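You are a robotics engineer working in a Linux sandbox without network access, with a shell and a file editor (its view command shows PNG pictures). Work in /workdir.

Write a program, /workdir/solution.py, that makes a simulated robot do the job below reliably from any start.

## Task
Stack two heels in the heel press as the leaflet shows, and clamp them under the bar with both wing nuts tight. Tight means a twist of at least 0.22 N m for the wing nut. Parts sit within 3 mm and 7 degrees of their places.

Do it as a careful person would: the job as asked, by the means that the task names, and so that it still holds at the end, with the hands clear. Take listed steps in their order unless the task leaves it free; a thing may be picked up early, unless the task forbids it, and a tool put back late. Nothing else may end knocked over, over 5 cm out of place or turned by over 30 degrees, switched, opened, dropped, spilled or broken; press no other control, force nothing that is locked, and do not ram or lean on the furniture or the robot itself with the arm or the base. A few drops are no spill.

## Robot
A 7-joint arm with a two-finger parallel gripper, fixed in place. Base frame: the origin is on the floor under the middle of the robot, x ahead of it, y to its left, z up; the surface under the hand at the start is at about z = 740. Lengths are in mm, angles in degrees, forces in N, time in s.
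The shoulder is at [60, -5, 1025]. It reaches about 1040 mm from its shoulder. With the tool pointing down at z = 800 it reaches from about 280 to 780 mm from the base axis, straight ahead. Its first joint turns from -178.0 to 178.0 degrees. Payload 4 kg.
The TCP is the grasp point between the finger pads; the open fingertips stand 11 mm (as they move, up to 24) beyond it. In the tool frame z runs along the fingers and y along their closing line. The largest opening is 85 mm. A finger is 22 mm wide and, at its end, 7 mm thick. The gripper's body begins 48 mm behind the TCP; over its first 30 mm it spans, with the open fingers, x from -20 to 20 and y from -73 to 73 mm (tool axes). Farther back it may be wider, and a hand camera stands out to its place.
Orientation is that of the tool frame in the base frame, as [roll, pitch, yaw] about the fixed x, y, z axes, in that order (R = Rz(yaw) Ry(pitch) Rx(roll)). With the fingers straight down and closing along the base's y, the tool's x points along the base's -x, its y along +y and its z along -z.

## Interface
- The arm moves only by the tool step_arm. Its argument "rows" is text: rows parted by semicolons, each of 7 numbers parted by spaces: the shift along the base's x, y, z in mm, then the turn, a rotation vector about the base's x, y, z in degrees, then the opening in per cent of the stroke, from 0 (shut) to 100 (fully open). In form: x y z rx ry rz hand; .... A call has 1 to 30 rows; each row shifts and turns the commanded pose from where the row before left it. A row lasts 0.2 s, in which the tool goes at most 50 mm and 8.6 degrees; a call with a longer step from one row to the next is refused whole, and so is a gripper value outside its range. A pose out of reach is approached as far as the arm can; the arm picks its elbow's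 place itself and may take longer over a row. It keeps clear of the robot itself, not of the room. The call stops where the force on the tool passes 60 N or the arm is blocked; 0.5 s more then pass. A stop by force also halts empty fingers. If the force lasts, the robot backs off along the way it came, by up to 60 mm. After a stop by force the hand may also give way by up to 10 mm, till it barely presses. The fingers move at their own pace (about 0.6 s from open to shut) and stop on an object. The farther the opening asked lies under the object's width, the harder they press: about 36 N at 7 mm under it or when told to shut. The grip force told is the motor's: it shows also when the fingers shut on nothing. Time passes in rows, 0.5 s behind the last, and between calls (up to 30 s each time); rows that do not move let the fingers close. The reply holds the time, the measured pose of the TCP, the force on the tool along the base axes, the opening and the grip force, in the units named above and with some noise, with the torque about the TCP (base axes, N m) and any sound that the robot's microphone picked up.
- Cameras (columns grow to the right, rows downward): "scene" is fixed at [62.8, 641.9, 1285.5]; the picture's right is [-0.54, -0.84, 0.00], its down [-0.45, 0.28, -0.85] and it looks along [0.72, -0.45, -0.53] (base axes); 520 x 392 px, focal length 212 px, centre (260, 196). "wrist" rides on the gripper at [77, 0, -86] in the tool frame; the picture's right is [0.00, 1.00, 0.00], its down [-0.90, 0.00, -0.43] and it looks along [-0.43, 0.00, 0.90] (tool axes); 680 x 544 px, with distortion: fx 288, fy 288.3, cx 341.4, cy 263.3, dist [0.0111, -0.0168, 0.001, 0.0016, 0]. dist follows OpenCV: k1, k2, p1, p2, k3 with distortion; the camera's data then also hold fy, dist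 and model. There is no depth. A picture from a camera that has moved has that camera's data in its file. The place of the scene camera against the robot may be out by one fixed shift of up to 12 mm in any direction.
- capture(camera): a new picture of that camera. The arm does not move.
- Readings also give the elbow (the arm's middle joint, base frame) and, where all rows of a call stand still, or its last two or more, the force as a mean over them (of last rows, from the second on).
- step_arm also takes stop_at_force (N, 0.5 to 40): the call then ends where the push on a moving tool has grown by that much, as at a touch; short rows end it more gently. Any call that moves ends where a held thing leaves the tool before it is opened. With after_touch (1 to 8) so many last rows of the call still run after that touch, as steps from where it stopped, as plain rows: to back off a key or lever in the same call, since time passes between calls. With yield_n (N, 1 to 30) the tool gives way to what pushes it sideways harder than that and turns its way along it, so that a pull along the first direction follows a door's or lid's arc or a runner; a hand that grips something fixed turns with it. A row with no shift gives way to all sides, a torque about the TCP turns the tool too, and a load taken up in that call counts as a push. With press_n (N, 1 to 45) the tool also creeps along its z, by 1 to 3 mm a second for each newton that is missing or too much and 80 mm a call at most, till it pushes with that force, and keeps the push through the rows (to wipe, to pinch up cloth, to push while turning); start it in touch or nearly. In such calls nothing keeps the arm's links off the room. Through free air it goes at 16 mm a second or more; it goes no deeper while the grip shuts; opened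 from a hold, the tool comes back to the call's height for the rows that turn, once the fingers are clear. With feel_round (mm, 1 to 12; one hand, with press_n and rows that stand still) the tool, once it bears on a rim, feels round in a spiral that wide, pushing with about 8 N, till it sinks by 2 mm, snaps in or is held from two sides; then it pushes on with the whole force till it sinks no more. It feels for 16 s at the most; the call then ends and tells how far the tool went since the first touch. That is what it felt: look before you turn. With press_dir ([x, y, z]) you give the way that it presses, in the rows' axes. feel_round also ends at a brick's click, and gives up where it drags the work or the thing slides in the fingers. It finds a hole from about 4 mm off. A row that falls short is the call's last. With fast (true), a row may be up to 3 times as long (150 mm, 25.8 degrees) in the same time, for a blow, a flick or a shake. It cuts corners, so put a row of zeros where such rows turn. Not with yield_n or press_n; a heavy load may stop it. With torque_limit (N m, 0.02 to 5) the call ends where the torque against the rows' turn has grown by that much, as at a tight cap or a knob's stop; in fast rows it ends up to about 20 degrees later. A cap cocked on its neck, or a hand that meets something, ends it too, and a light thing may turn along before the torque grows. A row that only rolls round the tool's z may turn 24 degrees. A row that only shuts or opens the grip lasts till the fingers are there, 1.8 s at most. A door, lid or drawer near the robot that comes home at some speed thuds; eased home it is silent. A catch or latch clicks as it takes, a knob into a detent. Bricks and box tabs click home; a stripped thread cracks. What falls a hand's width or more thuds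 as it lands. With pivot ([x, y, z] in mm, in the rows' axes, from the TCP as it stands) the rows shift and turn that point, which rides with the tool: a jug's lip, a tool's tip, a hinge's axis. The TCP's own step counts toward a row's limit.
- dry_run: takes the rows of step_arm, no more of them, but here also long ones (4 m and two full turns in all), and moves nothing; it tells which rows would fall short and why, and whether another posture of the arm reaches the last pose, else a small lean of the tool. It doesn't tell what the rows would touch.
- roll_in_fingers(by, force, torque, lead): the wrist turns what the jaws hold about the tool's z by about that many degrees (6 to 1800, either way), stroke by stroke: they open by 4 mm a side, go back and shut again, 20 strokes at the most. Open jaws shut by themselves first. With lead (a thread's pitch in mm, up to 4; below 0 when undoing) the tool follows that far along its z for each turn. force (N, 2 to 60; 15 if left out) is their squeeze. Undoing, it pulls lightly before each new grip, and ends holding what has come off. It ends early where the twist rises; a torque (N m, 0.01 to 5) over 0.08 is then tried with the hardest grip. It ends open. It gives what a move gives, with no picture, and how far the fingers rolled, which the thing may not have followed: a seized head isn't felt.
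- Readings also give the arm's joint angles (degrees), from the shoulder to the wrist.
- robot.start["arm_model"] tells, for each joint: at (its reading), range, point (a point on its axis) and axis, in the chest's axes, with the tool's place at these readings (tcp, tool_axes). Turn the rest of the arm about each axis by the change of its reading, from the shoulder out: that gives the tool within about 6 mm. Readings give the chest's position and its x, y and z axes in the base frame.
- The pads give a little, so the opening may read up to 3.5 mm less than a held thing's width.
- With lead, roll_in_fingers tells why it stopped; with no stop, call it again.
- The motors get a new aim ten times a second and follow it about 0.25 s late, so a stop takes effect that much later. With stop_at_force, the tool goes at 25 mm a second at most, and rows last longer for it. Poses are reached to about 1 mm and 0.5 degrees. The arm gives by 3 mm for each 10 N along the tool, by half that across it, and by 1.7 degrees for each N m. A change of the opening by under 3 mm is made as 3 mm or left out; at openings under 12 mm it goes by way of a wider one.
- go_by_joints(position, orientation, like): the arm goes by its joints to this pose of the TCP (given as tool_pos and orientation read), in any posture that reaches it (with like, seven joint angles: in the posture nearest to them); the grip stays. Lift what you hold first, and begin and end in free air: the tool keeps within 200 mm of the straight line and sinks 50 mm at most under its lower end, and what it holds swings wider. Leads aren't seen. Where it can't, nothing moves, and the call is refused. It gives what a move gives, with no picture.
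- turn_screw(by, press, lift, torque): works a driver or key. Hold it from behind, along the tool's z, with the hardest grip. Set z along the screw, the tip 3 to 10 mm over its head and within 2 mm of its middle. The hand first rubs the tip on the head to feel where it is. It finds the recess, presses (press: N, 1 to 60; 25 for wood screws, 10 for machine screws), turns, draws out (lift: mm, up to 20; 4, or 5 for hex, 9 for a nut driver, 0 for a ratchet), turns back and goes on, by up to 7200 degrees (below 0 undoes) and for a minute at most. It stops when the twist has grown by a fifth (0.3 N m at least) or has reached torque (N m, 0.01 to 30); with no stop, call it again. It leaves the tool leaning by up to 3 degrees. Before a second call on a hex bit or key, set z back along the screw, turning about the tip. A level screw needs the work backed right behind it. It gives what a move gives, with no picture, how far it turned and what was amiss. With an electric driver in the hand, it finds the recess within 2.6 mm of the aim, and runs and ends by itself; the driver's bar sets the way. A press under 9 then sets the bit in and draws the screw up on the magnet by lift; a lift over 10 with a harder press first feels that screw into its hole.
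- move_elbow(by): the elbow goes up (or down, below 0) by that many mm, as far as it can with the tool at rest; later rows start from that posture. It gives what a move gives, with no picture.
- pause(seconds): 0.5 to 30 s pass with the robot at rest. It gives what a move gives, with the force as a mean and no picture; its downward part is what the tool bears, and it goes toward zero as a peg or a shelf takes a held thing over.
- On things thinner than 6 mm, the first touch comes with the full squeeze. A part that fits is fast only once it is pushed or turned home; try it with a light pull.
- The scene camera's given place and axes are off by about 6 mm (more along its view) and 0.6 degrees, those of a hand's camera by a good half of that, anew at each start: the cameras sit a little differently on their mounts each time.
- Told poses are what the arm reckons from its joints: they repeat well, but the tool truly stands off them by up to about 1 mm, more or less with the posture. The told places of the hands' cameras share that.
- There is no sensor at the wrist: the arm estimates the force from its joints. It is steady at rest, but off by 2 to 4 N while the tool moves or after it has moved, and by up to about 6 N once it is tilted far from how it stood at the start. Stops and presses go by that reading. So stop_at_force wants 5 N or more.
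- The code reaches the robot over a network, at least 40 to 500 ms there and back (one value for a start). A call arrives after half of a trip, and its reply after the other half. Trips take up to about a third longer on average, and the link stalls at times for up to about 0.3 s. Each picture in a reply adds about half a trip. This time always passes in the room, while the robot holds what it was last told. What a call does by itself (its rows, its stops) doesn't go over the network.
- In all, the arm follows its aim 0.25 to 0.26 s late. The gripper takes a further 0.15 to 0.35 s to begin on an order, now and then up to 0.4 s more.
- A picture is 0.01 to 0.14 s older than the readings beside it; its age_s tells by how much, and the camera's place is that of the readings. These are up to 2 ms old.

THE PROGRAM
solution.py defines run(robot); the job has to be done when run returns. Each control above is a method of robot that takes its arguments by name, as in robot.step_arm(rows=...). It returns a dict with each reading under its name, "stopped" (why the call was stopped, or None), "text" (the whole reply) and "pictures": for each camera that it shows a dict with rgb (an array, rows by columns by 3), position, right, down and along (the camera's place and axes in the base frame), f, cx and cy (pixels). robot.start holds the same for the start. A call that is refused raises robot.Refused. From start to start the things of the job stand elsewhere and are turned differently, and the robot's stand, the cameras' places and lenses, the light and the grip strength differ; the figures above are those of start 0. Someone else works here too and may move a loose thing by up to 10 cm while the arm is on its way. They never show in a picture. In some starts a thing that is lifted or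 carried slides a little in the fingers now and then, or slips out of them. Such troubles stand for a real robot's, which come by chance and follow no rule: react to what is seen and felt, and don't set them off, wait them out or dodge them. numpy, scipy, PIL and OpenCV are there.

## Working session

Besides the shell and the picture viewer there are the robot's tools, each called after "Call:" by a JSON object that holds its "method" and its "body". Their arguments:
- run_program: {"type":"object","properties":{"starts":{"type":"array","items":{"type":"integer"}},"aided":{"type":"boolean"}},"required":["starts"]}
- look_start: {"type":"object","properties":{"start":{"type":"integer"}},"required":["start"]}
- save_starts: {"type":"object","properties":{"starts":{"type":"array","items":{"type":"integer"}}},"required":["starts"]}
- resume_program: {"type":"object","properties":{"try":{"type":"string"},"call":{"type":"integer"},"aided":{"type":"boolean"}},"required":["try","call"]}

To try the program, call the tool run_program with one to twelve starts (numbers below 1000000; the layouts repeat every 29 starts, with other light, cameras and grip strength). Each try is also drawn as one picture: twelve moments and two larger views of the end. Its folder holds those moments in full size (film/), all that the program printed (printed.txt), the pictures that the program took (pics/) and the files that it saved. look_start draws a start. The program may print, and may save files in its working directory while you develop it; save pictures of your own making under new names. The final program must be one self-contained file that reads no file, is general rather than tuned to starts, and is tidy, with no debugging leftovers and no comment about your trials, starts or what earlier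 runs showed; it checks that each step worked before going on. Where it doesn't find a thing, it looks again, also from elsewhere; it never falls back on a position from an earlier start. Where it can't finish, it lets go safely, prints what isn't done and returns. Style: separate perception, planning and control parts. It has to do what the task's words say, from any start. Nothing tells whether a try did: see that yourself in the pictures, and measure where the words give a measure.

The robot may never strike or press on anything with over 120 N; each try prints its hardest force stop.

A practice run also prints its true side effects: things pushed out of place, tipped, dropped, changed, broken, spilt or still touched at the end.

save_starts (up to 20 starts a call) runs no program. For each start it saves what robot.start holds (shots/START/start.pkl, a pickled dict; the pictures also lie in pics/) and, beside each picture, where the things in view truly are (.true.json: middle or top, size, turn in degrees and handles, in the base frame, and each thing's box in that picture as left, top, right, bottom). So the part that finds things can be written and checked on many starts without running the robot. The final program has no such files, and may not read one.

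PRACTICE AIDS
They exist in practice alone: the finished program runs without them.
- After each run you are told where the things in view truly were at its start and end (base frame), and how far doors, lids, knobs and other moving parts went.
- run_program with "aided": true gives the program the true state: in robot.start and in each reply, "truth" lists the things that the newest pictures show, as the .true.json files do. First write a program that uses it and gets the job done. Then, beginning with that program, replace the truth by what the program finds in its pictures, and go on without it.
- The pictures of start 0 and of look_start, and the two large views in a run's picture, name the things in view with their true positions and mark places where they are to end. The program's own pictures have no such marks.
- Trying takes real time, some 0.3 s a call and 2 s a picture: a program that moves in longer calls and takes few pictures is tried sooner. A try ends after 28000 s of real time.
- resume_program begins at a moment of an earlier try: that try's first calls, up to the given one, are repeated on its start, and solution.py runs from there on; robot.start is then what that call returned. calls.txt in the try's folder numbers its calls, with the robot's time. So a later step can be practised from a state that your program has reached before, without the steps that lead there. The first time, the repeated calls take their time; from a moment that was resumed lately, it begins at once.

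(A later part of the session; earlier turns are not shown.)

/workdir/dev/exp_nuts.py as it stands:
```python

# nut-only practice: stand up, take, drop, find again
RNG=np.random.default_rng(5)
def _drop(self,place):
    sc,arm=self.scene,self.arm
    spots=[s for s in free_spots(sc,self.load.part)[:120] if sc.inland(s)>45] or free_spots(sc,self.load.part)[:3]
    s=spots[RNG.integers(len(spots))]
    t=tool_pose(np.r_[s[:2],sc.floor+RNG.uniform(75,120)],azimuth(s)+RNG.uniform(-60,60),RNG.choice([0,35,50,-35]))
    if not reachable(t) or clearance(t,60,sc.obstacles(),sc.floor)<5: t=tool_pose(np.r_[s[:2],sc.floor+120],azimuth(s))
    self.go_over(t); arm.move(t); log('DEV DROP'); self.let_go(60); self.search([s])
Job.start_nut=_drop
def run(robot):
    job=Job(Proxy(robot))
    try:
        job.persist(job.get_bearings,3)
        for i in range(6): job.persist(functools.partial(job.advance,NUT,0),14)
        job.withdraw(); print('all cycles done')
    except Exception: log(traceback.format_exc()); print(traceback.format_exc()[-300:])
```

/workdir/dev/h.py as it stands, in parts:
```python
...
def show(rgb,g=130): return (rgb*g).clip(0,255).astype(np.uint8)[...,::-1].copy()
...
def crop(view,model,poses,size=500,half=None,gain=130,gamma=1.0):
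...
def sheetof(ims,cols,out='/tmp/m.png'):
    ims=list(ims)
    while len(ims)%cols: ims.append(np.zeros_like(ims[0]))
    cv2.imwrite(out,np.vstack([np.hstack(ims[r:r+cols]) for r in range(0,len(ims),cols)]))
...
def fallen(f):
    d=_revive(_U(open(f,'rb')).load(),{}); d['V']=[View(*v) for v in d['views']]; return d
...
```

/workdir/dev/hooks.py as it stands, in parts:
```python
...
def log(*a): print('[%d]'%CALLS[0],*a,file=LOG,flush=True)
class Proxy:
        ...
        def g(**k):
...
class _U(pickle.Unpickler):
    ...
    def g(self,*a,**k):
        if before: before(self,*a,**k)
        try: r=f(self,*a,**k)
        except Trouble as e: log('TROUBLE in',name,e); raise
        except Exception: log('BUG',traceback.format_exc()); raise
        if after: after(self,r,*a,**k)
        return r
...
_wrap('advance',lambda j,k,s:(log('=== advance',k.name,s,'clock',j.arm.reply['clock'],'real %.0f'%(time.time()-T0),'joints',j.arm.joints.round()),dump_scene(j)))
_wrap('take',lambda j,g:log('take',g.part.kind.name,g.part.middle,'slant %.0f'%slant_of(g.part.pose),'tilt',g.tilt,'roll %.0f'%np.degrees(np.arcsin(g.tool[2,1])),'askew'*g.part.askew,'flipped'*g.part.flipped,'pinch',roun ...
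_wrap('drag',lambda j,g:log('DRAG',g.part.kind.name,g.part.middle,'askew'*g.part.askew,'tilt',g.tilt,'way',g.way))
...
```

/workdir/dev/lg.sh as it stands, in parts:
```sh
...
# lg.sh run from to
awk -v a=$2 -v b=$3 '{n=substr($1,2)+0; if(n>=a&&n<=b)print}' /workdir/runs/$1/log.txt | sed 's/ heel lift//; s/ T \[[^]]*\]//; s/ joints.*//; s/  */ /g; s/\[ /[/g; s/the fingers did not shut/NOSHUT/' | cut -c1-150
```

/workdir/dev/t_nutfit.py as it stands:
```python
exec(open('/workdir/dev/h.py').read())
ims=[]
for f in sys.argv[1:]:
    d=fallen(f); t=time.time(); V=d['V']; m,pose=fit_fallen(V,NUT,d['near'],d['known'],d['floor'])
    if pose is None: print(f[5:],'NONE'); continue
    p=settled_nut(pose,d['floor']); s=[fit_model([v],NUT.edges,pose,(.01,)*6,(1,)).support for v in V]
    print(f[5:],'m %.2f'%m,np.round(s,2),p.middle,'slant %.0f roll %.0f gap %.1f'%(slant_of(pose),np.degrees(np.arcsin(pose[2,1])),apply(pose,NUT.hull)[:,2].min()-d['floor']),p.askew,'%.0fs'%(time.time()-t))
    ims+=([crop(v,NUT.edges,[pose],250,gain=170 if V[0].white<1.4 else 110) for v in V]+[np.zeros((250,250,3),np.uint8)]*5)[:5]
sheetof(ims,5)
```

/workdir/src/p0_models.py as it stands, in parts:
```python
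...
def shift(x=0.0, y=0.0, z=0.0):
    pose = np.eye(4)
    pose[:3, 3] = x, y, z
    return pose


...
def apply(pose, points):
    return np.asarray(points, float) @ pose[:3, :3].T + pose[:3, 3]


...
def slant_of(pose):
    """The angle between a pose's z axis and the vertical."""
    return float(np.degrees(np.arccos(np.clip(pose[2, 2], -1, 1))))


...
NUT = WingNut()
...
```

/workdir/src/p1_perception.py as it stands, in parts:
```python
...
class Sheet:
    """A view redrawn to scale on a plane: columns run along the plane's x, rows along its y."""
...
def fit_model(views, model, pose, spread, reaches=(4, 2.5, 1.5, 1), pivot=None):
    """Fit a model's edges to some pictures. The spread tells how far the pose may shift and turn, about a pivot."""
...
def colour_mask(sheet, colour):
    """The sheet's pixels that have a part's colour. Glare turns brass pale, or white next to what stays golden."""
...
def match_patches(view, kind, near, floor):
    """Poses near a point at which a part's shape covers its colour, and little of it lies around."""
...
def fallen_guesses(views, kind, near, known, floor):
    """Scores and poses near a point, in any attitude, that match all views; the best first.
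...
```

Call:
{"method": "run_program", "body": {"starts": [35,37,99,47,92,67], "aided": true}}

```text
start 35: the program ran to its end; ended at 340 s after 127 calls; force stops 0; side effects: none; picture: runs/041_start35/film.png
truly, at the start (base frame, mm): largest heel lift middle [697.0, 206.0, 744.0], turned -93.0 degrees; large heel lift middle [752.0, -236.0, 744.0], turned 35.0 degrees; medium heel lift middle [574.0, 372.0, 744.0], turned -20.0 degrees; small heel lift middle [648.0, -197.0, 744.0], turned 97.0 degrees; rubber heel tip middle [703.0, 295.0, 744.0], turned 58.0 degrees; largest heel lift middle [651.0, -295.0, 744.0], turned -111.0 degrees; large heel lift middle [825.0, 211.0, 744.0], turned 71.0 degrees; medium heel lift middle [557.0, -359.0, 744.0], turned -5.0 degrees; small heel lift middle [615.0, 262.0, 744.0], turned 173.0 degrees; rubber heel tip middle [756.0, -324.0, 744.0], turned 11.0 degrees; press bar middle [541.0, 23.0, 746.0], turned 84.0 degrees; wing nut middle [493.0, 201.0, 748.0], turned 153.0 degrees
truly, at the end (base frame, mm): largest heel lift middle [697.0, 206.0, 744.0], turned -93.0 degrees; large heel lift middle [752.0, -236.0, 744.0], turned 35.0 degrees; medium heel lift middle [574.0, 372.0, 744.0], turned -20.0 degrees; small heel lift middle [648.0, -197.0, 744.0], turned 97.0 degrees; rubber heel tip middle [703.0, 295.0, 744.0], turned 58.0 degrees; largest heel lift middle [651.0, -295.0, 744.0], turned -111.0 degrees; large heel lift middle [825.0, 211.0, 744.0], turned 71.0 degrees; medium heel lift middle [557.0, -359.0, 744.0], turned -5.0 degrees; small heel lift middle [615.0, 262.0, 744.0], turned 173.0 degrees; press bar middle [541.0, 23.0, 746.0], turned 84.0 degrees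; wing nut middle [493.0, 201.0, 748.0], turned 153.0 degrees; wing nut middle [749.0, 49.0, 748.0], turned 93.0 degrees; heel leaflet middle [955.0, -78.0, 873.0], turned -97.0 degrees
Trouble: the wing nut is not where it was seen.
Trouble: the wing nut is not where it was seen.
Trouble: the wing nut is not where it was seen.
Trouble: the wing nut is not where it was seen.
, in run
    for i in range(6): job.persist(functools.partial(job.advance,NUT,0),14)
                       ~~~~~~~~~~~^^^^^^^^^^^^^^^^^^^^^^^^^^^^^^^^^^^^^^^^^
  File "solution.py", line 2083, in persist
    raise Trouble("the step could not be done")
<run_path>.Trouble: the step could not be done

start 37: the program ran to its end; ended at 646 s after 246 calls; force stops 0; side effects: none; picture: runs/041_start37/film.png
truly, at the start (base frame, mm): largest heel lift middle [426.0, 263.0, 744.0], turned -110.0 degrees; large heel lift middle [450.0, -172.0, 744.0], turned 87.0 degrees; medium heel lift middle [356.0, 408.0, 744.0], turned -104.0 degrees; small heel lift middle [612.0, -33.0, 744.0], turned 92.0 degrees; rubber heel tip middle [505.0, 304.0, 744.0], turned 84.0 degrees; largest heel lift middle [577.0, -190.0, 744.0], turned -88.0 degrees; large heel lift middle [542.0, 470.0, 744.0], turned 56.0 degrees; medium heel lift middle [510.0, -92.0, 744.0], turned 117.0 degrees; small heel lift middle [473.0, 376.0, 744.0], turned -169.0 degrees; rubber heel tip middle [681.0, -286.0, 744.0], turned 71.0 degrees; press bar middle [414.0, 56.0, 746.0], turned -87.0 degrees; wing nut middle [578.0, 385.0, 748.0], turned -175.0 degrees; wing nut middle [502.0, -286.0, 748.0], turned 88.0 degrees; heel cushion middle [532.0, -535.0, 748.0], turned -90.0 degrees
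truly, at the end (base frame, mm): largest heel lift middle [426.0, 263.0, 744.0], turned -110.0 degrees; large heel lift middle [450.0, -172.0, 744.0], turned 87.0 degrees; medium heel lift middle [356.0, 408.0, 744.0], turned -104.0 degrees; small heel lift middle [612.0, -33.0, 744.0], turned 92.0 degrees; rubber heel tip middle [505.0, 304.0, 744.0], turned 84.0 degrees; largest heel lift middle [577.0, -190.0, 744.0], turned -88.0 degrees; large heel lift middle [542.0, 470.0, 744.0], turned 56.0 degrees; medium heel lift middle [510.0, -92.0, 744.0], turned 117.0 degrees; small heel lift middle [473.0, 376.0, 744.0], turned -169.0 degrees; rubber heel tip middle [683.0, -287.0, 744.0], turned 72.0 degrees; press bar middle [414.0, 56.0, 746.0], turned -87.0 degrees; wing nut middle [639.0, -289.0, 747.0], turned 26.0 degrees; wing nut middle [647.0, -147.0, 748.0], turned 26.0 degrees; heel leaflet middle [792.0, 58.0, 873.0], turned -79.0 degrees
all cycles done

start 99: the program ran to its end; ended at 782 s after 257 calls; force stops 0; side effects: none; picture: runs/041_start99/film.png
truly, at the start (base frame, mm): largest heel lift middle [309.0, 613.0, 744.0], turned -71.0 degrees; large heel lift middle [663.0, -91.0, 744.0], turned 114.0 degrees; medium heel lift middle [327.0, 495.0, 744.0], turned 48.0 degrees; small heel lift middle [825.0, -14.0, 744.0], turned -140.0 degrees; rubber heel tip middle [421.0, 418.0, 744.0], turned -175.0 degrees; largest heel lift middle [816.0, 116.0, 744.0], turned -71.0 degrees; large heel lift middle [329.0, 315.0, 744.0], turned 151.0 degrees; medium heel lift middle [755.0, 48.0, 744.0], turned -145.0 degrees; small heel lift middle [257.0, 436.0, 744.0], turned -89.0 degrees; rubber heel tip middle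 [660.0, 74.0, 744.0], turned 68.0 degrees; press bar middle [422.0, 122.0, 746.0], turned 134.0 degrees; wing nut middle [161.0, 397.0, 748.0], turned 77.0 degrees; wing nut middle [465.0, 177.0, 748.0], turned -66.0 degrees
truly, at the end (base frame, mm): 
Trouble: the fingers did not shut on the wing nut as they should.
Trouble: the fingers did not shut on the wing nut as they should.
Trouble: no free spot was found for the wing nut.
Trouble: no free spot was found for the wing nut.
Trouble: no free spot was found for the wing nut.
Trouble: no free spot was found for the wing nut.
, in run
    for i in range(6): job.persist(functools.partial(job.advance,NUT,0),14)
                       ~~~~~~~~~~~^^^^^^^^^^^^^^^^^^^^^^^^^^^^^^^^^^^^^^^^^
  File "solution.py", line 2083, in persist
    raise Trouble("the step could not be done")
<run_path>.Trouble: the step could not be done

start 47: the program ran to its end; ended at 1125 s after 439 calls; force stops 0; side effects: none; picture: runs/041_start47/film.png
truly, at the start (base frame, mm): largest heel lift middle [360.0, 419.0, 744.0], turned -78.0 degrees; large heel lift middle [597.0, 52.0, 744.0], turned 33.0 degrees; medium heel lift middle [121.0, 360.0, 744.0], turned -138.0 degrees; small heel lift middle [475.0, 102.0, 744.0], turned -120.0 degrees; rubber heel tip middle [199.0, 287.0, 744.0], turned -37.0 degrees; largest heel lift middle [738.0, 87.0, 744.0], turned -45.0 degrees; large heel lift middle [314.0, 594.0, 744.0], turned -105.0 degrees; medium heel lift middle [701.0, -18.0, 744.0], turned 141.0 degrees; small heel lift middle [233.0, 432.0, 744.0], turned -150.0 degrees; rubber heel tip middle [817.0, 22.0, 744.0], turned -38.0 degrees; press bar middle [342.0, 265.0, 746.0],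 turned -56.0 degrees; wing nut middle [502.0, 361.0, 748.0], turned 9.0 degrees; wing nut middle [509.0, 20.0, 748.0], turned -102.0 degrees
truly, at the end (base frame, mm): largest heel lift middle [360.0, 419.0, 744.0], turned -78.0 degrees; large heel lift middle [597.0, 52.0, 744.0], turned 33.0 degrees; medium heel lift middle [121.0, 360.0, 744.0], turned -138.0 degrees; small heel lift middle [475.0, 102.0, 744.0], turned -120.0 degrees; rubber heel tip middle [200.0, 285.0, 744.0], turned -39.0 degrees; largest heel lift middle [738.0, 87.0, 744.0], turned -45.0 degrees; large heel lift middle [316.0, 603.0, 744.0], turned -109.0 degrees; medium heel lift middle [701.0, -18.0, 744.0], turned 141.0 degrees; small heel lift middle [233.0, 432.0, 744.0], turned -150.0 degrees; rubber heel tip middle [817.0, 22.0, 744.0], turned -38.0 degrees; press bar middle [343.0, 265.0, 746.0], turned -56.0 degrees; wing nut middle [656.0, 118.0, 751.0], turned -78.0 degrees; wing nut middle [168.0, 316.0, 748.0], turned 165.0 degrees; heel leaflet middle [748.0, 367.0, 873.0], turned -41.0 degrees
Trouble: the arm did not get through (stopped in row 2: the arm was blocked (arm near the robot's body); the commanded pose is now the measured one).
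Trouble: the fingers did not shut on the wing nut as they should.
Trouble: the wing nut is not where it was seen.
all cycles done

start 92: the program ran to its end; ended at 952 s after 387 calls; force stops 0; side effects: none; picture: runs/041_start92/film.png
truly, at the start (base frame, mm): largest heel lift middle [509.0, 99.0, 744.0], turned -74.0 degrees; large heel lift middle [718.0, -68.0, 744.0], turned -176.0 degrees; medium heel lift middle [655.0, 342.0, 744.0], turned 151.0 degrees; small heel lift middle [520.0, -126.0, 744.0], turned -95.0 degrees; rubber heel tip middle [467.0, 216.0, 744.0], turned -176.0 degrees; largest heel lift middle [684.0, -281.0, 744.0], turned -112.0 degrees; large heel lift middle [687.0, 185.0, 744.0], turned -175.0 degrees; medium heel lift middle [735.0, -371.0, 744.0], turned -105.0 degrees; small heel lift middle [796.0, 216.0, 744.0], turned 83.0 degrees; rubber heel tip middle [555.0, -255.0, 744.0], turned 101.0 degrees; press bar middle [430.0, 1.0, 746.0], turned -94.0 degrees; wing nut middle [748.0, 26.0, 748.0], turned 83.0 degrees; wing nut middle [526.0, -55.0, 748.0], turned -42.0 degrees
truly, at the end (base frame, mm): largest heel lift middle [509.0, 99.0, 744.0], turned -74.0 degrees; large heel lift middle [718.0, -68.0, 744.0], turned -176.0 degrees; medium heel lift middle [655.0, 342.0, 744.0], turned 151.0 degrees; small heel lift middle [519.0, -129.0, 744.0], turned -96.0 degrees; rubber heel tip middle [467.0, 216.0, 744.0], turned -176.0 degrees; largest heel lift middle [684.0, -281.0, 744.0], turned -112.0 degrees; large heel lift middle [690.0, 184.0, 744.0], turned -177.0 degrees; medium heel lift middle [735.0, -371.0, 744.0], turned -105.0 degrees; small heel lift middle [796.0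, 216.0, 744.0], turned 83.0 degrees; rubber heel tip middle [555.0, -255.0, 744.0], turned 101.0 degrees; press bar middle [430.0, 1.0, 746.0], turned -94.0 degrees; wing nut middle [550.0, 47.0, 747.0], turned 138.0 degrees; wing nut middle [728.0, 60.0, 751.0], turned 95.0 degrees; heel leaflet middle [891.0, -59.0, 873.0], turned -85.0 degrees
Trouble: the fingers did not shut on the wing nut as they should.
Trouble: the fingers did not shut on the wing nut as they should.
Trouble: the fingers met something beside the wing nut.
all cycles done

start 67: the program ran to its end; ended at 837 s after 302 calls; force stops 0; side effects: none; picture: runs/041_start67/film.png
truly, at the start (base frame, mm): largest heel lift middle [793.0, 431.0, 744.0], turned -39.0 degrees; large heel lift middle [645.0, -182.0, 744.0], turned 138.0 degrees; medium heel lift middle [707.0, 229.0, 744.0], turned -168.0 degrees; small heel lift middle [512.0, -165.0, 744.0], turned -74.0 degrees; rubber heel tip middle [579.0, 287.0, 744.0], turned 37.0 degrees; largest heel lift middle [788.0, -238.0, 744.0], turned -100.0 degrees; large heel lift middle [587.0, 374.0, 744.0], turned 49.0 degrees; medium heel lift middle [431.0, 94.0, 744.0], turned 15.0 degrees; small heel lift middle [485.0, 235.0, 744.0], turned 97.0 degrees; rubber heel tip middle [477.0, -244.0, 744.0], turned -44.0 degrees; press bar middle [533.0, 67.0, 746.0], turned 91.0 degrees; wing nut middle [451.0, 432.0, 748.0], turned -72.0 degrees; wing nut middle [620.0, -325.0, 748.0], turned -23.0 degrees; marking pen middle [463.0, 660.0, 821.0], turned 90.0 degrees
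truly, at the end (base frame, mm): 
Trouble: the fingers did not shut on the wing nut as they should.
Trouble: the fingers did not shut on the wing nut as they should.
all cycles done
```

```bash
cd /workdir; ls runs | tail -8; for s in 35 99; do echo == $s; grep -v "stop_a\|held\|parts " runs/041_start$s/log.txt | sed 's/array//; s/  */ /g' | cut -c1-150 | head -70; done
```

```text
036_start62
036_start63
041_start35
041_start37
041_start47
041_start67
041_start92
041_start99
== 35
[21] search [] missing ['large heel lift']
[31] inspect large heel lift [ 429. -443. 759.] 4 None
[41] inspect large heel lift [ 375. -456. 759.] 4 None
[45] === advance wing nut 0 clock 120.2 real 128 joints [ 15. 46. -11. 34. 9. 82. -3.]
[56] inspect wing nut [492. 201. 747.] 5 None
[56] TROUBLE in advance the wing nut is not where it was seen
[56] RECOVER 56.0 56.0 False
[58] search [[ 425. 263. 1080.]] missing ['wing nut']
[68] inspect wing nut [479. 207. 759.] 4 None
[76] inspect wing nut [ 644. -172. 759.] 4 None
[84] inspect wing nut [ 656. -432. 759.] 3 None
[86] === advance wing nut 0 clock 229.6 real 268 joints [-43. 8. -23. 95. 4. 60. -4.]
[97] inspect wing nut [747. 48. 747.] 5 None
[97] TROUBLE in advance the wing nut is not where it was seen
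[97] RECOVER 56.0 56.0 False
[99] search [[563. 105. 923.]] missing ['wing nut']
[101] === advance wing nut 0 clock 274.8 real 312 joints [-18. 8. -34. 96. 6. 59. -5.]
[112] inspect wing nut [494. 203. 747.] 5 None
[112] TROUBLE in advance the wing nut is not where it was seen
[112] RECOVER 56.0 56.0 False
[114] search [[ 425. 262. 1080.]] missing ['wing nut']
[116] === advance wing nut 0 clock 315.9 real 362 joints [-16. -3. -49. 105. -4. 59. 4.]
[127] inspect wing nut [748. 48. 747.] 5 None
[127] TROUBLE in advance the wing nut is not where it was seen
[127] Traceback (most recent call last):
 File "solution.py", line 2237, in run
 for i in range(6): job.persist(functools.partial(job.advance,NUT,0),14)
 ~~~~~~~~~~~^^^^^^^^^^^^^^^^^^^^^^^^^^^^^^^^^^^^^^^^^
 File "solution.py", line 2083, in persist
 raise Trouble("the step could not be done")
<run_path>.Trouble: the step could not be done

== 99
[21] search [] missing []
[21] === advance wing nut 0 clock 38.9 real 78 joints [ 13. 35. -21. 93. 15. 54. 142.]
[33] inspect wing nut [160. 397. 748.] 5 (([160.94, 396.59, 748.23]), 'slant 90', '', '')
[33] take wing nut [160.94 396.59 748.23] slant 90 tilt -20 roll 0 pinch 0 42.0 open 56.0
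[38] set down slant 8 tool slant 62
[44] === advance wing nut 0 clock 123.6 real 151 joints [-70. 77. -71. 131. -15. -26. 95.]
[54] inspect wing nut [585. 19. 752.] 5 (([583.58, 17.9 , 750.8 ]), 'slant 0', '', '')
[54] take wing nut [583.58 17.9 750.8 ] slant 0 tilt 0 roll 0 pinch 0 42.0 open 56.0
[62] DEV DROP
[63] SOUND heard: thud
[63] search [[330. 415. 740.]] missing ['wing nut']
[67] === advance wing nut 0 clock 175.6 real 209 joints [33. 5. 7. 98. -1. 59. 1.]
[78] inspect wing nut [330. 415. 751.] 5 (([329.44, 415.03, 750.8 ]), 'slant 0', '', '')
[78] take wing nut [329.44 415.03 750.8 ] slant 0 tilt 0 roll 0 pinch 180 42.0 open 56.0
[82] TROUBLE in take the fingers did not shut on the wing nut as they should
[82] TROUBLE in advance the fingers did not shut on the wing nut as they should
[82] RECOVER 32.5 33.0 False
[85] search [[330. 415. 768.]] missing []
[87] rest search wing nut GONE [329.44 415.03 750.8 ]
[87] === advance wing nut 0 clock 220.0 real 257 joints [ 33. 4. -26. 99. 3. 59. -2.]
[98] inspect wing nut [465. 177. 748.] 5 (([464.74, 176.54, 748.43]), 'slant 89', '', '')
[98] take wing nut [464.74 176.54 748.43] slant 89 tilt 0 roll 0 pinch 180 42.0 open 56.0
[103] set down slant 89 tool slant 0
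[108] === advance wing nut 0 clock 275.7 real 304 joints [-16. 43. -30. 84. 23. 59. 73.]
[119] inspect wing nut [585. 19. 748.] 5 (([582.15, 19.21, 748.28]), 'slant 90', '', '')
[119] take wing nut [582.15 19.21 748.28] slant 90 tilt -20 roll 0 pinch 0 42.0 open 56.0
[123] TROUBLE in take the fingers did not shut on the wing nut as they should
[123] TROUBLE in advance the fingers did not shut on the wing nut as they should
[123] RECOVER 30.4 33.0 False
[126] search [[585. 12. 771.]] missing []
[128] === advance wing nut 0 clock 327.6 real 350 joints [ 4. 7. 4. 95. -1. 60. 1.]
[139] inspect wing nut [581. 19. 748.] 5 (([581.01, 18.19, 747.72]), 'slant 123', '', '')
[139] take wing nut [581.01 18.19 747.72] slant 123 tilt -30 roll 0 pinch 0 42.0 open 56.0
[144] set down slant 31 tool slant 62
[150] === advance wing nut 0 clock 389.9 real 407 joints [-68. 71. -64. 132. 5. -24. 73.]
[160] inspect wing nut [585. 19. 754.] 5 (([574. , 16.02, 750.8 ]), 'slant 0', '', '')
[160] take wing nut [574. 16.02 750.8 ] slant 0 tilt 0 roll 0 pinch 0 42.0 open 56.0
[168] DEV DROP
[170] search [[726. 132. 740.]] missing ['wing nut']
[180] inspect wing nut [783. 130. 751.] 4 (([782.27, 129.19, 750.39]), 'slant 179', 'askew', '')
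[180] === advance wing nut 0 clock 454.0 real 474 joints [ 16. 29. -3. 95. 7. 39. -14.]
[180] take wing nut [782.27 129.19 750.39] slant 179 tilt 45 roll 1 askew pinch 90 17.0 open 31.0
[186] set down slant 89 tool slant 46
[191] TROUBLE in set_down no free spot was found for the wing nut
[191] TROUBLE in advance no free spot was found for the wing nut
[191] RECOVER 23.2 23.0 False
[193] search [[780. 120. 864.]] missing ['wing nut']
[203] inspect wing nut [783. 130. 751.] 4 (([783.16, 129.35, 751.08]), 'slant 179', 'askew', '')
[203] === advance wing nut 0 clock 545.1 real 655 joints [ 16. 29. -4. 95. 8. 39. -14.]
[203] take wing nut [783.16 129.35 751.08] slant 179 tilt -30 roll -1 askew pinch -90 17.0 open 31.0
[208] set down slant 88 tool slant 62
[213] TROUBLE in set_down no free spot was found for the wing nut
[213] TROUBLE in advance no free spot was found for the wing nut
[213] RECOVER 23.2 23.0 False
[215] search [[781. 127. 864.]] missing ['wing nut']
[225] inspect wing nut [784. 130. 751.] 4 (([783.22, 128.77, 750.64]), 'slant 180', 'askew', '')
[225] === advance wing nut 0 clock 635.2 real 810 joints [ 18. 29. -2. 95. 5. 38. -12.]
[225] take wing nut [783.22 128.77 750.64] slant 180 tilt -30 roll -0 askew pinch -90 17.0 open 31.0
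[230] set down slant 88 tool slant 62
[235] TROUBLE in set_down no free spot was found for the wing nut
[235] TROUBLE in advance no free spot was found for the wing nut
[235] RECOVER 23.2 23.0 False
[237] search [[782. 126. 864.]] missing ['wing nut']
[247] inspect wing nut [784. 129. 751.] 4 (([783.89, 128.82, 750.42]), 'slant 179', 'askew', '')
[247] === advance wing nut 0 clock 720.1 real 938 joints [ 20. 29. 1. 95. 4. 38. -11.]
[247] take wing nut [783.89 128.82 750.42] slant 179 tilt 45 roll 1 askew pinch 90 17.0 open 31.0
[252] set down slant 89 tool slant 46
[257] TROUBLE in set_down no free spot was found for the wing nut
[257] TROUBLE in advance no free spot was found for the wing nut
[257] Traceback (most recent call last):
```

```bash
cd /workdir; for s in 37 47 92 67; do echo == $s; grep "inspect\|take w\|TROUBLE in adv\|set down\|DEV\|GONE\|RECOVER\|UNFLIP\|DRAG" runs/041_start$s/log.txt | sed 's/array//; s/  */ /g; s/wing nut//; s/inspect *\[[^]]*\]/I/; s/\.[0-9][0-9]*//g; s/slant /s/g; s/ open.*//; s/TROUBLE in advance the//' | tr -d "'(),"  | cut -c1-75 | tr '\n' ';' | sed 's/  */ /g'; echo; done
```

```text
== 37
[30] I 4 [ 501 -285 748] s96 ;[30] take [ 501 -285 748] s96 tilt -20 roll 0 pinch 0 42;[35] set down s14 tool s62;[48] I 4 [ 506 -279 750] s0 ;[48] take [ 506 -279 750] s0 tilt 0 roll 0 pinch 180 42;[56] DEV DROP;[70] I 5 [578 385 748] s90 ;[70] take [578 385 748] s90 tilt -10 roll 0 pinch 0 42;[75] set down s18 tool s62;[90] I 5 [398 363 750] s0 ;[90] take [398 363 750] s0 tilt 0 roll 0 pinch 180 42;[98] DEV DROP;[108] I 3 [ 638 -288 747] s124 ;[119] I 5 [ 608 -137 747] s124 ;[119] take [ 608 -137 747] s124 tilt 0 roll 0 pinch 0 20;[124] set down s124 tool s0;[142] I 5 [ 606 -120 747] s125 ;[142] take [ 606 -120 747] s125 tilt -30 roll 0 pinch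 0 42;[147] set down s33 tool s62;[163] I 5 [595 -99 750] s0 ;[163] take [595 -99 750] s0 tilt 0 roll 0 pinch 0 42;[171] DEV DROP;[186] I 5 [ 607 -118 750] s0 ;[186] take [ 607 -118 750] s0 tilt 0 roll 0 pinch 180 42;[194] DEV DROP;[208] I 5 [ 608 -119 750] s0 ;[208] take [ 608 -119 750] s0 tilt 0 roll 0 pinch 180 42;[216] DEV DROP;[231] I 5 [ 607 -118 750] s0 ;[231] take [ 607 -118 750] s0 tilt 0 roll 0 pinch 0 42;[239] DEV DROP;
== 47
[33] I 5 [508 20 748] s89 ;[33] take [508 20 748] s89 tilt 20 roll 0 pinch 180 42;[38] set down s25 tool s44;[54] I 5 [304 495 751] s0 ;[54] take [304 495 751] s0 tilt 0 roll 0 pinch 180 42;[62] DEV DROP;[74] I 4 [165 315. 747] s77 askew ;[74] take [165 315. 747] s77 tilt 0 roll 14 askew pinch 180 42;[77] arm did not get through stopped in row 2: the arm was blocked arm nea;[77] RECOVER 56 56 False;[90] I 4 [167 316 749] s92 ;[101] I 5 [501 361 748] s91 ;[101] take [501 361 748] s91 tilt 0 roll 0 pinch 0 20;[106] set down s91 tool s0;[124] I 5 [301 497 748] s90 ;[124] take [301 497 748] s90 tilt -20 roll 0 pinch 180 42;[128] fingers did not shut on the as they should;[128] RECOVER 33 33 False;[144] I 5 [295 503 747 ] s123 ;[155] I 5 None;[155] is not where it was seen;[155] RECOVER 29 29 False;[173] I 4 None;[189] I 4 None;[199] I 3 None;[205] I 3 None;[215] I 4 None;[223] I 4 None;[234] I 5 [295 503 747 ] s123 ;[234] take [295 503 747 ] s123 tilt 0 roll 0 pinch 0 42;[239] set down s123 tool s0;[254] I 5 [301 500 747] s123 ;[254] take [301 500 747] s123 tilt -30 roll 0 pinch 0 42;[259] set down s31 tool s62;[274] I 5 [300 491 751] s0 ;[274] take [300 491 751] s0 tilt 0 roll 0 pinch 0 42;[282] DEV DROP;[293] I 4 [168 316 749 ] s91 ;[304] I 5 [215 358 751] s0 ;[304] take [215 358 751] s0 tilt 0 roll 0 pinch 0 42;[312] DEV DROP;[324] I 4 [257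 367 747 ] s123 ;[335] I 5 [257 367 748] s124 ;[335] take [257 367 748] s124 tilt -30 roll 0 pinch 0 42;[340] set down s32 tool s62;[356] I 5 [302 492 751] s0 ;[356] take [302 492 751] s0 tilt 0 roll 0 pinch 180 42;[364] DEV DROP;[378] I 5 [328 500 751] s0 ;[378] take [328 500 751] s0 tilt 0 roll 0 pinch 180 42;[386] DEV DROP;[396] I 3 [292 560 748] s90 ;[405] I 4 [292 559 748] s91 ;[405] take [292 559 748] s91 tilt -10 roll 0 pinch 0 42;[410] set down s19 tool s62;[425] I 5 [298 486 751] s0 ;[425] take [298 486 751] s0 tilt 0 roll 0 pinch 180 42;[433] DEV DROP;
== 92
[33] I 5 [527 -54 748] s91 ;[33] take [527 -54 748] s91 tilt -20 roll 0 pinch 0 42;[38] set down s9 tool s62;[53] I 5 [568 219 751] s0 ;[53] take [568 219 751] s0 tilt 0 roll 0 pinch 0 42;[57] fingers did not shut on the as they should;[57] RECOVER 33 33 False;[62] rest search GONE [568 219 751];[73] I 5 [510 294 751] s0 ;[73] take [510 294 751] s0 tilt 0 roll 0 pinch 180 42;[81] DEV DROP;[95] I 5 [ 587 -180 751] s0 ;[95] take [ 587 -180 751] s0 tilt 0 roll 0 pinch 0 42;[103] DEV DROP;[115] I 4 [656 202 747] s123 ;[126] I 5 [748 25 748] s91 ;[126] take [748 25 748] s91 tilt 25 roll 0 pinch 0 42;[131] set down s91 tool s25;[146] I 5 [566 242 749] s91 ;[146] take [566 242 749] s91 tilt -10 roll 0 pinch 0 42;[151] set down s19 tool s62;[166] I 5 [566 237 751] s0 ;[166] take [566 237 751] s0 tilt 0 roll 0 pinch 180 42;[174] DEV DROP;[186] I 4 [ 549 -101 748] s91 ;[197] I 5 [ 549 -101 748] s91 ;[197] take [ 549 -101 748] s91 tilt 0 roll 0 pinch 0 20;[202] set down s91 tool s0;[220] I 5 [568 240 748] s90 ;[220] take [568 240 748] s90 tilt -20 roll 0 pinch 0 42;[224] fingers did not shut on the as they should;[224] RECOVER 33 33 False;[240] I 5 [568 239 748] s91 ;[240] take [568 239 748] s91 tilt -10 roll 0 pinch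 0 42;[245] set down s19 tool s62;[260] I 5 [566 237 751] s0 ;[260] take [566 237 751] s0 tilt 0 roll 0 pinch 0 42;[268] DEV DROP;[279] I 4 [588 240 751] s0 ;[290] I 5 [588 240 751] s0 ;[290] take [588 240 751] s0 tilt 0 roll 0 pinch 0 42;[298] DEV DROP;[313] I 5 [550 47 748] s122 ;[313] take [550 47 748] s122 tilt 24 roll 0 pinch 0 20;[317] fingers met something beside the ;[317] RECOVER 25 25 False;[333] I 5 [656 203 747] s122 ;[333] take [656 203 747] s122 tilt 0 roll 0 pinch 0 42;[338] set down s122 tool s0;[353] I 5 [568 240 747] s123 ;[353] take [568 240 747] s123 tilt -30 roll 0 pinch 0 42;[358] set down s31 tool s62;[373] I 5 [562 245 751] s0 ;[373] take [562 245 751] s0 tilt 0 roll 0 pinch 0 42;[381] DEV DROP;
== 67
[31] I 4 [ 619 -324 749 ] s91 ;[31] take [ 619 -324 749 ] s91 tilt 0 roll 0 pinch 0 42;[36] set down s29 tool s62;[51] I 5 [ 580 -266 751] s0 ;[51] take [ 580 -266 751] s0 tilt 0 roll 0 pinch 180 42;[59] DEV DROP;[76] I 5 [450 432 749] s90 ;[76] take [450 432 749] s90 tilt -20 roll 0 pinch 0 42;[80] fingers did not shut on the as they should;[80] RECOVER 33 33 False;[85] rest search GONE [450 432 749];[96] I 5 [432 366 750] s92 ;[96] take [432 366 750] s92 tilt -30 roll 0 pinch 0 42;[100] fingers did not shut on the as they should;[100] RECOVER 33 33 False;[116] I 5 [434 365 750] s92 ;[116] take [434 365 750] s92 tilt -10 roll 0 pinch 0 42;[121] set down s21 tool s62;[137] I 5 [467 346 751] s0 ;[137] take [467 346 751] s0 tilt 0 roll 0 pinch 180 42;[145] DEV DROP;[160] I 5 [ 794 -139 749] s91 ;[160] take [ 794 -139 749] s91 tilt 35 roll 0 pinch 180 42;[165] set down s12 tool s44;[181] I 5 [ 566 -247 751] s0 ;[181] take [ 566 -247 751] s0 tilt 0 roll 0 pinch 180 42;[189] DEV DROP;[202] I 4 [ 667 -321 749] s90 ;[202] take [ 667 -321 749] s90 tilt -20 roll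 0 pinch 0 42;[207] set down s8 tool s62;[223] I 5 [ 625 -289 751] s0 ;[223] take [ 625 -289 751] s0 tilt 0 roll 0 pinch 180 42;[231] DEV DROP;[245] I 5 [ 567 -210 751] s0 ;[245] take [ 567 -210 751] s0 tilt 0 roll 0 pinch 180 42;[253] DEV DROP;[268] I 5 [626 229 751] s0 ;[268] DRAG [626 229 751] tilt 0 way [30 73 0. ];[288] I 5 [657 302 751] s0 ;[288] take [657 302 751] s0 tilt 0 roll 0 pinch 180 42;[296] DEV DROP;
```

```bash
cd /workdir; cat > /tmp/a.py <<'E'
exec(open('dev/h.py').read())
ims=[]
for n in ('056','097'):
    d=fallen(f'runs/041_start35/fits/{n}_fallen.pk'); V=d['V']; T=d['truth']; T=T['things'] if isinstance(T,dict) else T
    print([t for t in T if 'nut' in t['name']][:1])
    t=time.time(); g=fallen_guesses(V,NUT,d['near'],d['known'],d['floor']); print('search %.1fs'%(time.time()-t),g[0][0])
    t=time.time(); R=[(m,p) for v in V for m,p in match_patches(v,NUT,d['near'],d['floor']) if np.linalg.norm(p[:2,3]-d['near'][:2])<40]; print('patch %.1fs'%(time.time()-t))
    R.sort(key=lambda r:-r[0])
    for m,p in R[:4]:
        t=time.time(); f=fit_model(V,NUT.edges,p,(4,4,4,10,10,10),(3,2,1.5,1),p@shift(*NUT.middle))
        print('%.2f sl%d'%(m,slant_of(p)),'-> %.2f sl%d'%(f.support,slant_of(f.pose)),np.round([fit_model([v],NUT.edges,f.pose,(.01,)*6,(1,)).support for v in V],2),'%.1fs'%(time.time()-t))
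    f=fit_model(V,NUT.edges,R[0][1],(4,4,4,10,10,10),(3,2,1.5,1),R[0][1]@shift(*NUT.middle))
    ims+=[crop(v,NUT.edges,[f.pose],260,gain=230/v.white) for v in V]
    for v in V:
        sh=Sheet(v,shift(*d['near'][:2],d['floor']+9),105,105,1.25); m=colour_mask(sh,'brass'); im=show(sh.rgb,230/v.white); im[m]=(0,0,255)
        ims.append(cv2.resize(im[52:117,52:117],(260,260),interpolation=cv2.INTER_NEAREST))
sheetof(ims,5)
E
python3 /tmp/a.py
```

```text
[{'name': 'wing nut', 'centre': [493.0, 201.0, 748.0], 'size': [42.0, 17.0, 22.0], 'yaw': 153.0, 'tilt': 90, 'foot_top_z': [740.0, 757.0]}]
search 0.6s 0.4922661744290466
patch 2.3s
0.78 sl180 -> 0.42 sl171 [0.63 0.34 0.33 0.34 0.47] 0.2s
0.75 sl90 -> 0.55 sl88 [0.83 0.47 0.53 0.38 0.45] 0.2s
0.75 sl90 -> 0.57 sl89 [0.83 0.47 0.58 0.48 0.43] 0.2s
0.73 sl125 -> 0.48 sl100 [0.65 0.41 0.45 0.43 0.4 ] 0.2s
[{'name': 'wing nut', 'centre': [493.0, 201.0, 748.0], 'size': [42.0, 17.0, 22.0], 'yaw': 153.0, 'tilt': 90, 'foot_top_z': [740.0, 757.0]}]
search 0.6s 0.5328208606955571
patch 2.3s
0.80 sl90 -> 0.70 sl90 [0.7  0.62 0.4  0.86 0.88] 0.2s
0.78 sl90 -> 0.70 sl90 [0.7  0.62 0.38 0.87 0.89] 0.2s
0.78 sl90 -> 0.71 sl90 [0.7  0.62 0.4  0.86 0.9 ] 0.2s
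0.74 sl90 -> 0.70 sl90 [0.7  0.63 0.38 0.87 0.9 ] 0.2s
```

View /tmp/m.png

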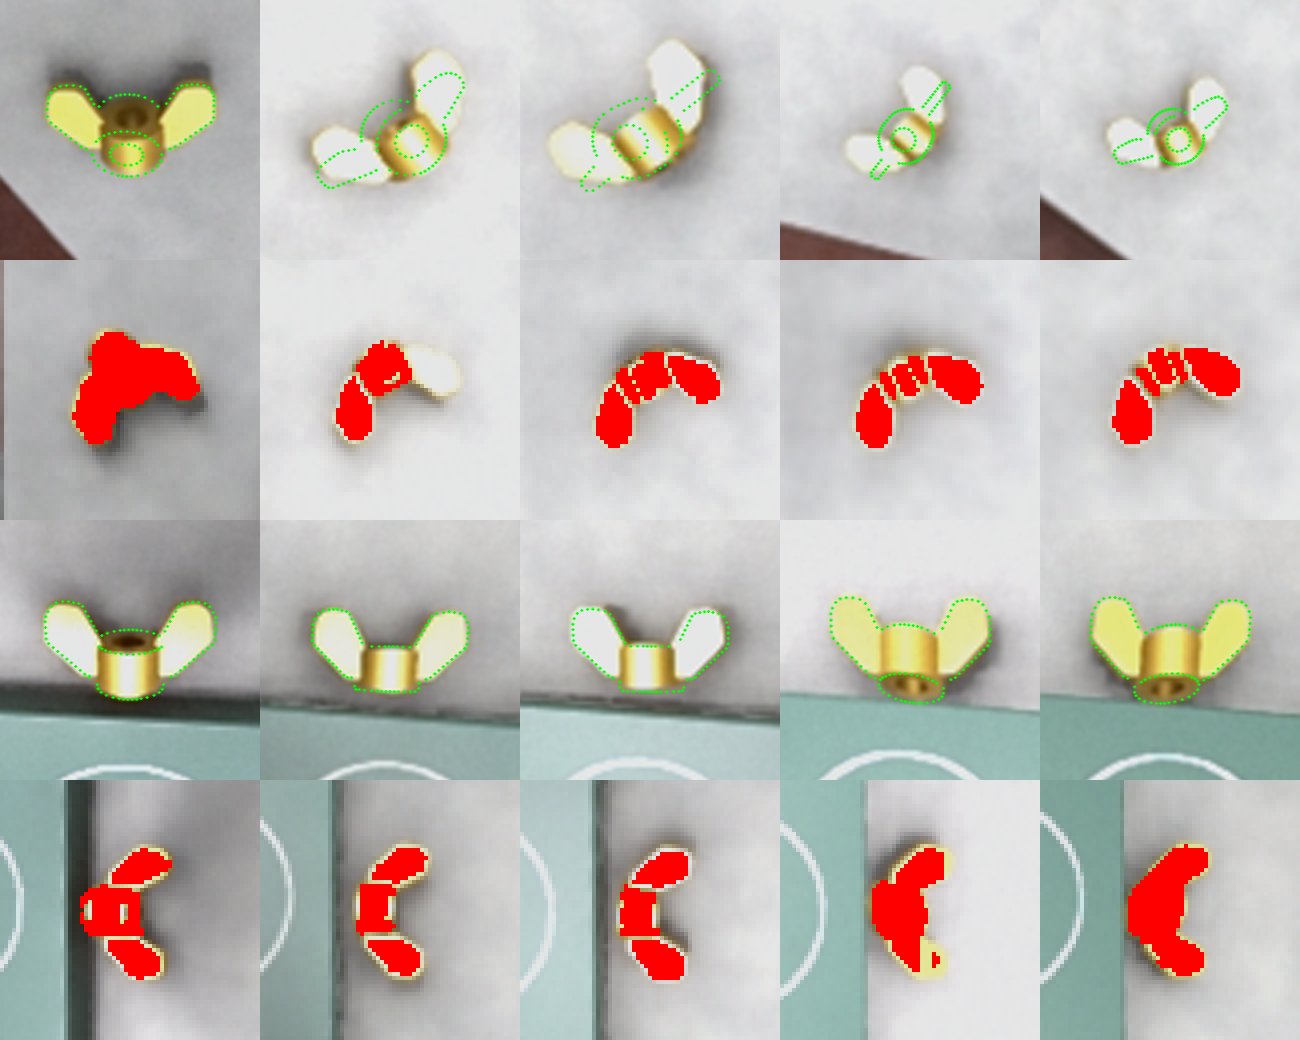

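```bash
cd /workdir; cat > /tmp/a.py <<'E'
exec(open('dev/h.py').read())
import re
for s in (37,99,47,92,67):
    L=open(f'runs/041_start{s}/log.txt').read().split('\n')
    for i,l in enumerate(L):
        m=re.match(r'\[(\d+)\] take wing nut.*slant (\d+) tilt (-?\d+) roll \S+ +pinch (\d+) (\S+)',l)
        if not m or int(m[2])<45: continue
        d=fallen(f'runs/041_start{s}/fits/{int(m[1]):03d}_fallen.pk'); p=d['part']; T=d['truth']; T=T['things'] if isinstance(T,dict) else T
        t=min([t for t in T if 'nut' in t['name']],key=lambda t:np.linalg.norm(t['centre']-p.middle),default=None)
        tips=apply(p.pose,[(0,21,15.5),(0,-21,15.5)])[:,2]-d['floor']
        res='NOSHUT' if any('TROUBLE' in x for x in L[i+1:i+4]) else 'ok'
        print(s,m[1],'tilt',m[3],'w',m[5],'slant',m[2],'roll %.0f'%np.degrees(np.arcsin(p.pose[2,1])),'tips',tips.round(1),t and ((p.middle-t['centre']).round(1),t['tilt']),res,re.sub(r'.*pos','',L[i+1])[:75] if res!='ok' else '')
E
python3 /tmp/a.py; sed -n '1,200p' runs/041_start47/joints.txt | awk '$1>=73 && $1<=79' | cut -c1-200
```

```text
37 30 tilt -20 w 42.0 slant 96 roll -0 tips [8. 8.] (array([-0.7,  0. ,  0.1]), 90) ok 
37 70 tilt -10 w 42.0 slant 90 roll 3 tips [9.5 7.4] (array([0.5, 0.2, 0.1]), 90) ok 
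37 119 tilt 0 w 20.0 slant 124 roll -1 tips [4.9 5.5] (array([-0.4,  0.8,  0.3]), 122) ok 
37 142 tilt -30 w 42.0 slant 125 roll -2 tips [4.8 6.2] (array([-0.2,  0.3,  0.7]), 122) ok 
99 33 tilt -20 w 42.0 slant 90 roll -0 tips [8.4 8.5] (array([-0.1, -0.4,  0.2]), 90) ok 
99 98 tilt 0 w 42.0 slant 89 roll 0 tips [8.8 8.6] (array([-0.3, -0.5,  0.4]), 90) ok 
99 119 tilt -20 w 42.0 slant 90 roll 19 tips [15.1  1.8] (array([0.1, 0.2, 0.3]), 90) NOSHUT  [582.3, 13.4, 763.9] F [-0.6, 0.0, -0.5] T [-0.08, -0.22, 0.12] w 56.4 
99 139 tilt -30 w 42.0 slant 123 roll -2 tips [4.7 6.3] (array([ 0. , -0.8,  0.7]), 122) ok 
47 33 tilt 20 w 42.0 slant 89 roll 4 tips [10.2  7.6] (array([-0.1,  0.8,  0.9]), 90) ok 
47 101 tilt 0 w 20.0 slant 91 roll -3 tips [7.4 9.4] (array([-0.8,  0.2,  0.7]), 90) ok 
47 124 tilt -20 w 42.0 slant 90 roll -20 tips [ 1.5 15.6] (array([-0.9, -0.2,  0.7]), 90) NOSHUT  [306.9, 498.3, 764.6] F [1.1, -0.3, 0.4] T [0.2, 0.3, 0.23] w 56.4 
47 234 tilt 0 w 42.0 slant 123 roll 0 tips [5.2 5.2] (array([-0.5,  0.1,  0.8]), 122) ok 
47 254 tilt -30 w 42.0 slant 123 roll 0 tips [5.3 5. ] (array([-0.9,  0.3,  0.8]), 122) ok 
47 335 tilt -30 w 42.0 slant 124 roll 2 tips [6.  4.8] (array([-1.1,  0.5,  1.1]), 122) ok 
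47 405 tilt -10 w 42.0 slant 91 roll 19 tips [15.5  1.5] (array([-0.7, -0. ,  0.8]), 90) ok 
92 33 tilt -20 w 42.0 slant 91 roll -0 tips [8.3 8.4] (array([1.3, 0.5, 0.7]), 90) ok 
92 126 tilt 25 w 42.0 slant 91 roll -2 tips [7.8 9.1] (array([ 0.6, -0.1,  0.7]), 90) ok 
92 146 tilt -10 w 42.0 slant 91 roll -20 tips [ 1.5 16. ] (array([ 0.7, -0.3,  1.1]), 90) ok 
92 197 tilt 0 w 20.0 slant 91 roll -19 tips [ 1.6 15.3] (array([1. , 0.6, 0.8]), 90) ok 
92 220 tilt -20 w 42.0 slant 90 roll -20 tips [ 1.5 15.5] (array([0.2, 0.2, 0.8]), 90) NOSHUT  [572.8, 237.2, 764.3] F [1.8, 0.8, 0.3] T [0.07, 0.43, 0.13] w 56.2 
92 240 tilt -10 w 42.0 slant 91 roll -20 tips [ 1.5 15.7] (array([-0. ,  0.4,  0.9]), 90) ok 
92 313 tilt 24 w 20.0 slant 122 roll 2 tips [6.3 4.6] (array([0.5, 0.4, 1. ]), 122) NOSHUT  [545.1, 53.4, 772.7] F [-0.6, 1.0, 0.2] T [-0.12, 0.24, -0.06] w 25.2 stop
92 333 tilt 0 w 42.0 slant 122 roll -1 tips [5.  5.5] (array([0.4, 0. , 0.9]), 122) ok 
92 353 tilt -30 w 42.0 slant 123 roll -1 tips [4.9 5.4] (array([0.2, 0.3, 0.8]), 122) ok 
67 31 tilt 0 w 42.0 slant 91 roll -2 tips [7.7 9.1] (array([-0.4,  0.6,  1.3]), 90) ok 
67 76 tilt -20 w 42.0 slant 90 roll 5 tips [10.2  6.8] (array([-0.3,  0.6,  1.3]), 90) NOSHUT  [445.3, 431.0, 765.0] F [-0.9, -1.0, 0.5] T [-0.14, -0.22, 0.17] w 56.3 
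67 96 tilt -30 w 42.0 slant 92 roll 21 tips [16.6  1.6] (array([-0.4,  0.2,  2.1]), 90) NOSHUT  [423.9, 367.4, 765.1] F [-0.1, -1.4, 0.9] T [-0.03, 0.01, 0.34] w 56.3 
67 116 tilt -10 w 42.0 slant 92 roll 21 tips [16.9  1.6] (array([ 0.4, -0.3,  2.3]), 90) ok 
67 160 tilt 35 w 42.0 slant 91 roll 4 tips [9.8 7. ] (array([0.2, 0.5, 1.3]), 90) ok 
67 202 tilt -20 w 42.0 slant 90 roll 4 tips [10.1  6.9] (array([0.2, 0.2, 1.3]), 90) ok 
73 step_arm [71.1, 449.6, 1080.5] [179.9, -17.9, 88.7] [90.9, 6.4, 2.8, 96.0, -0.4, 59.6, 0.7] [65.3, 48.0, 1443.0] 60.5 194.4
75 step_arm [71.2, 449.6, 1080.4] [179.9, -17.9, 88.7] [90.9, 6.5, 2.8, 96.0, -0.4, 59.6, 0.7] [65.3, 48.0, 1443.0] 56.4 205.0
76 step_arm [155.0, 312.7, 863.9] [166.4, -0.1, 79.9] [97.2, 20.0, 14.6, 124.9, 14.3, 37.4, -15.1] [47.0, 145.0, 1420.0] 56.4 209.3
77 step_arm [155.4, 312.5, 853.0] [166.4, 0.0, 79.8] [96.8, 21.5, 14.3, 125.6, 14.7, 35.2, -15.8] [47.1, 155.1, 1415.9] 56.4 210.4
78 step_arm [155.2, 312.8, 853.5] [166.4, 0.0, 79.9] [96.9, 21.4, 14.3, 125.6, 14.7, 35.3, -15.8] [47.1, 155.1, 1415.9] 56.4 211.9
79 step_arm [155.2, 312.8, 853.4] [166.4, 0.0, 79.9] [96.9, 21.4, 14.3, 125.6, 14.7, 35.3, -15.8] [47.1, 155.1, 1415.9] 64.4 213.2
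```

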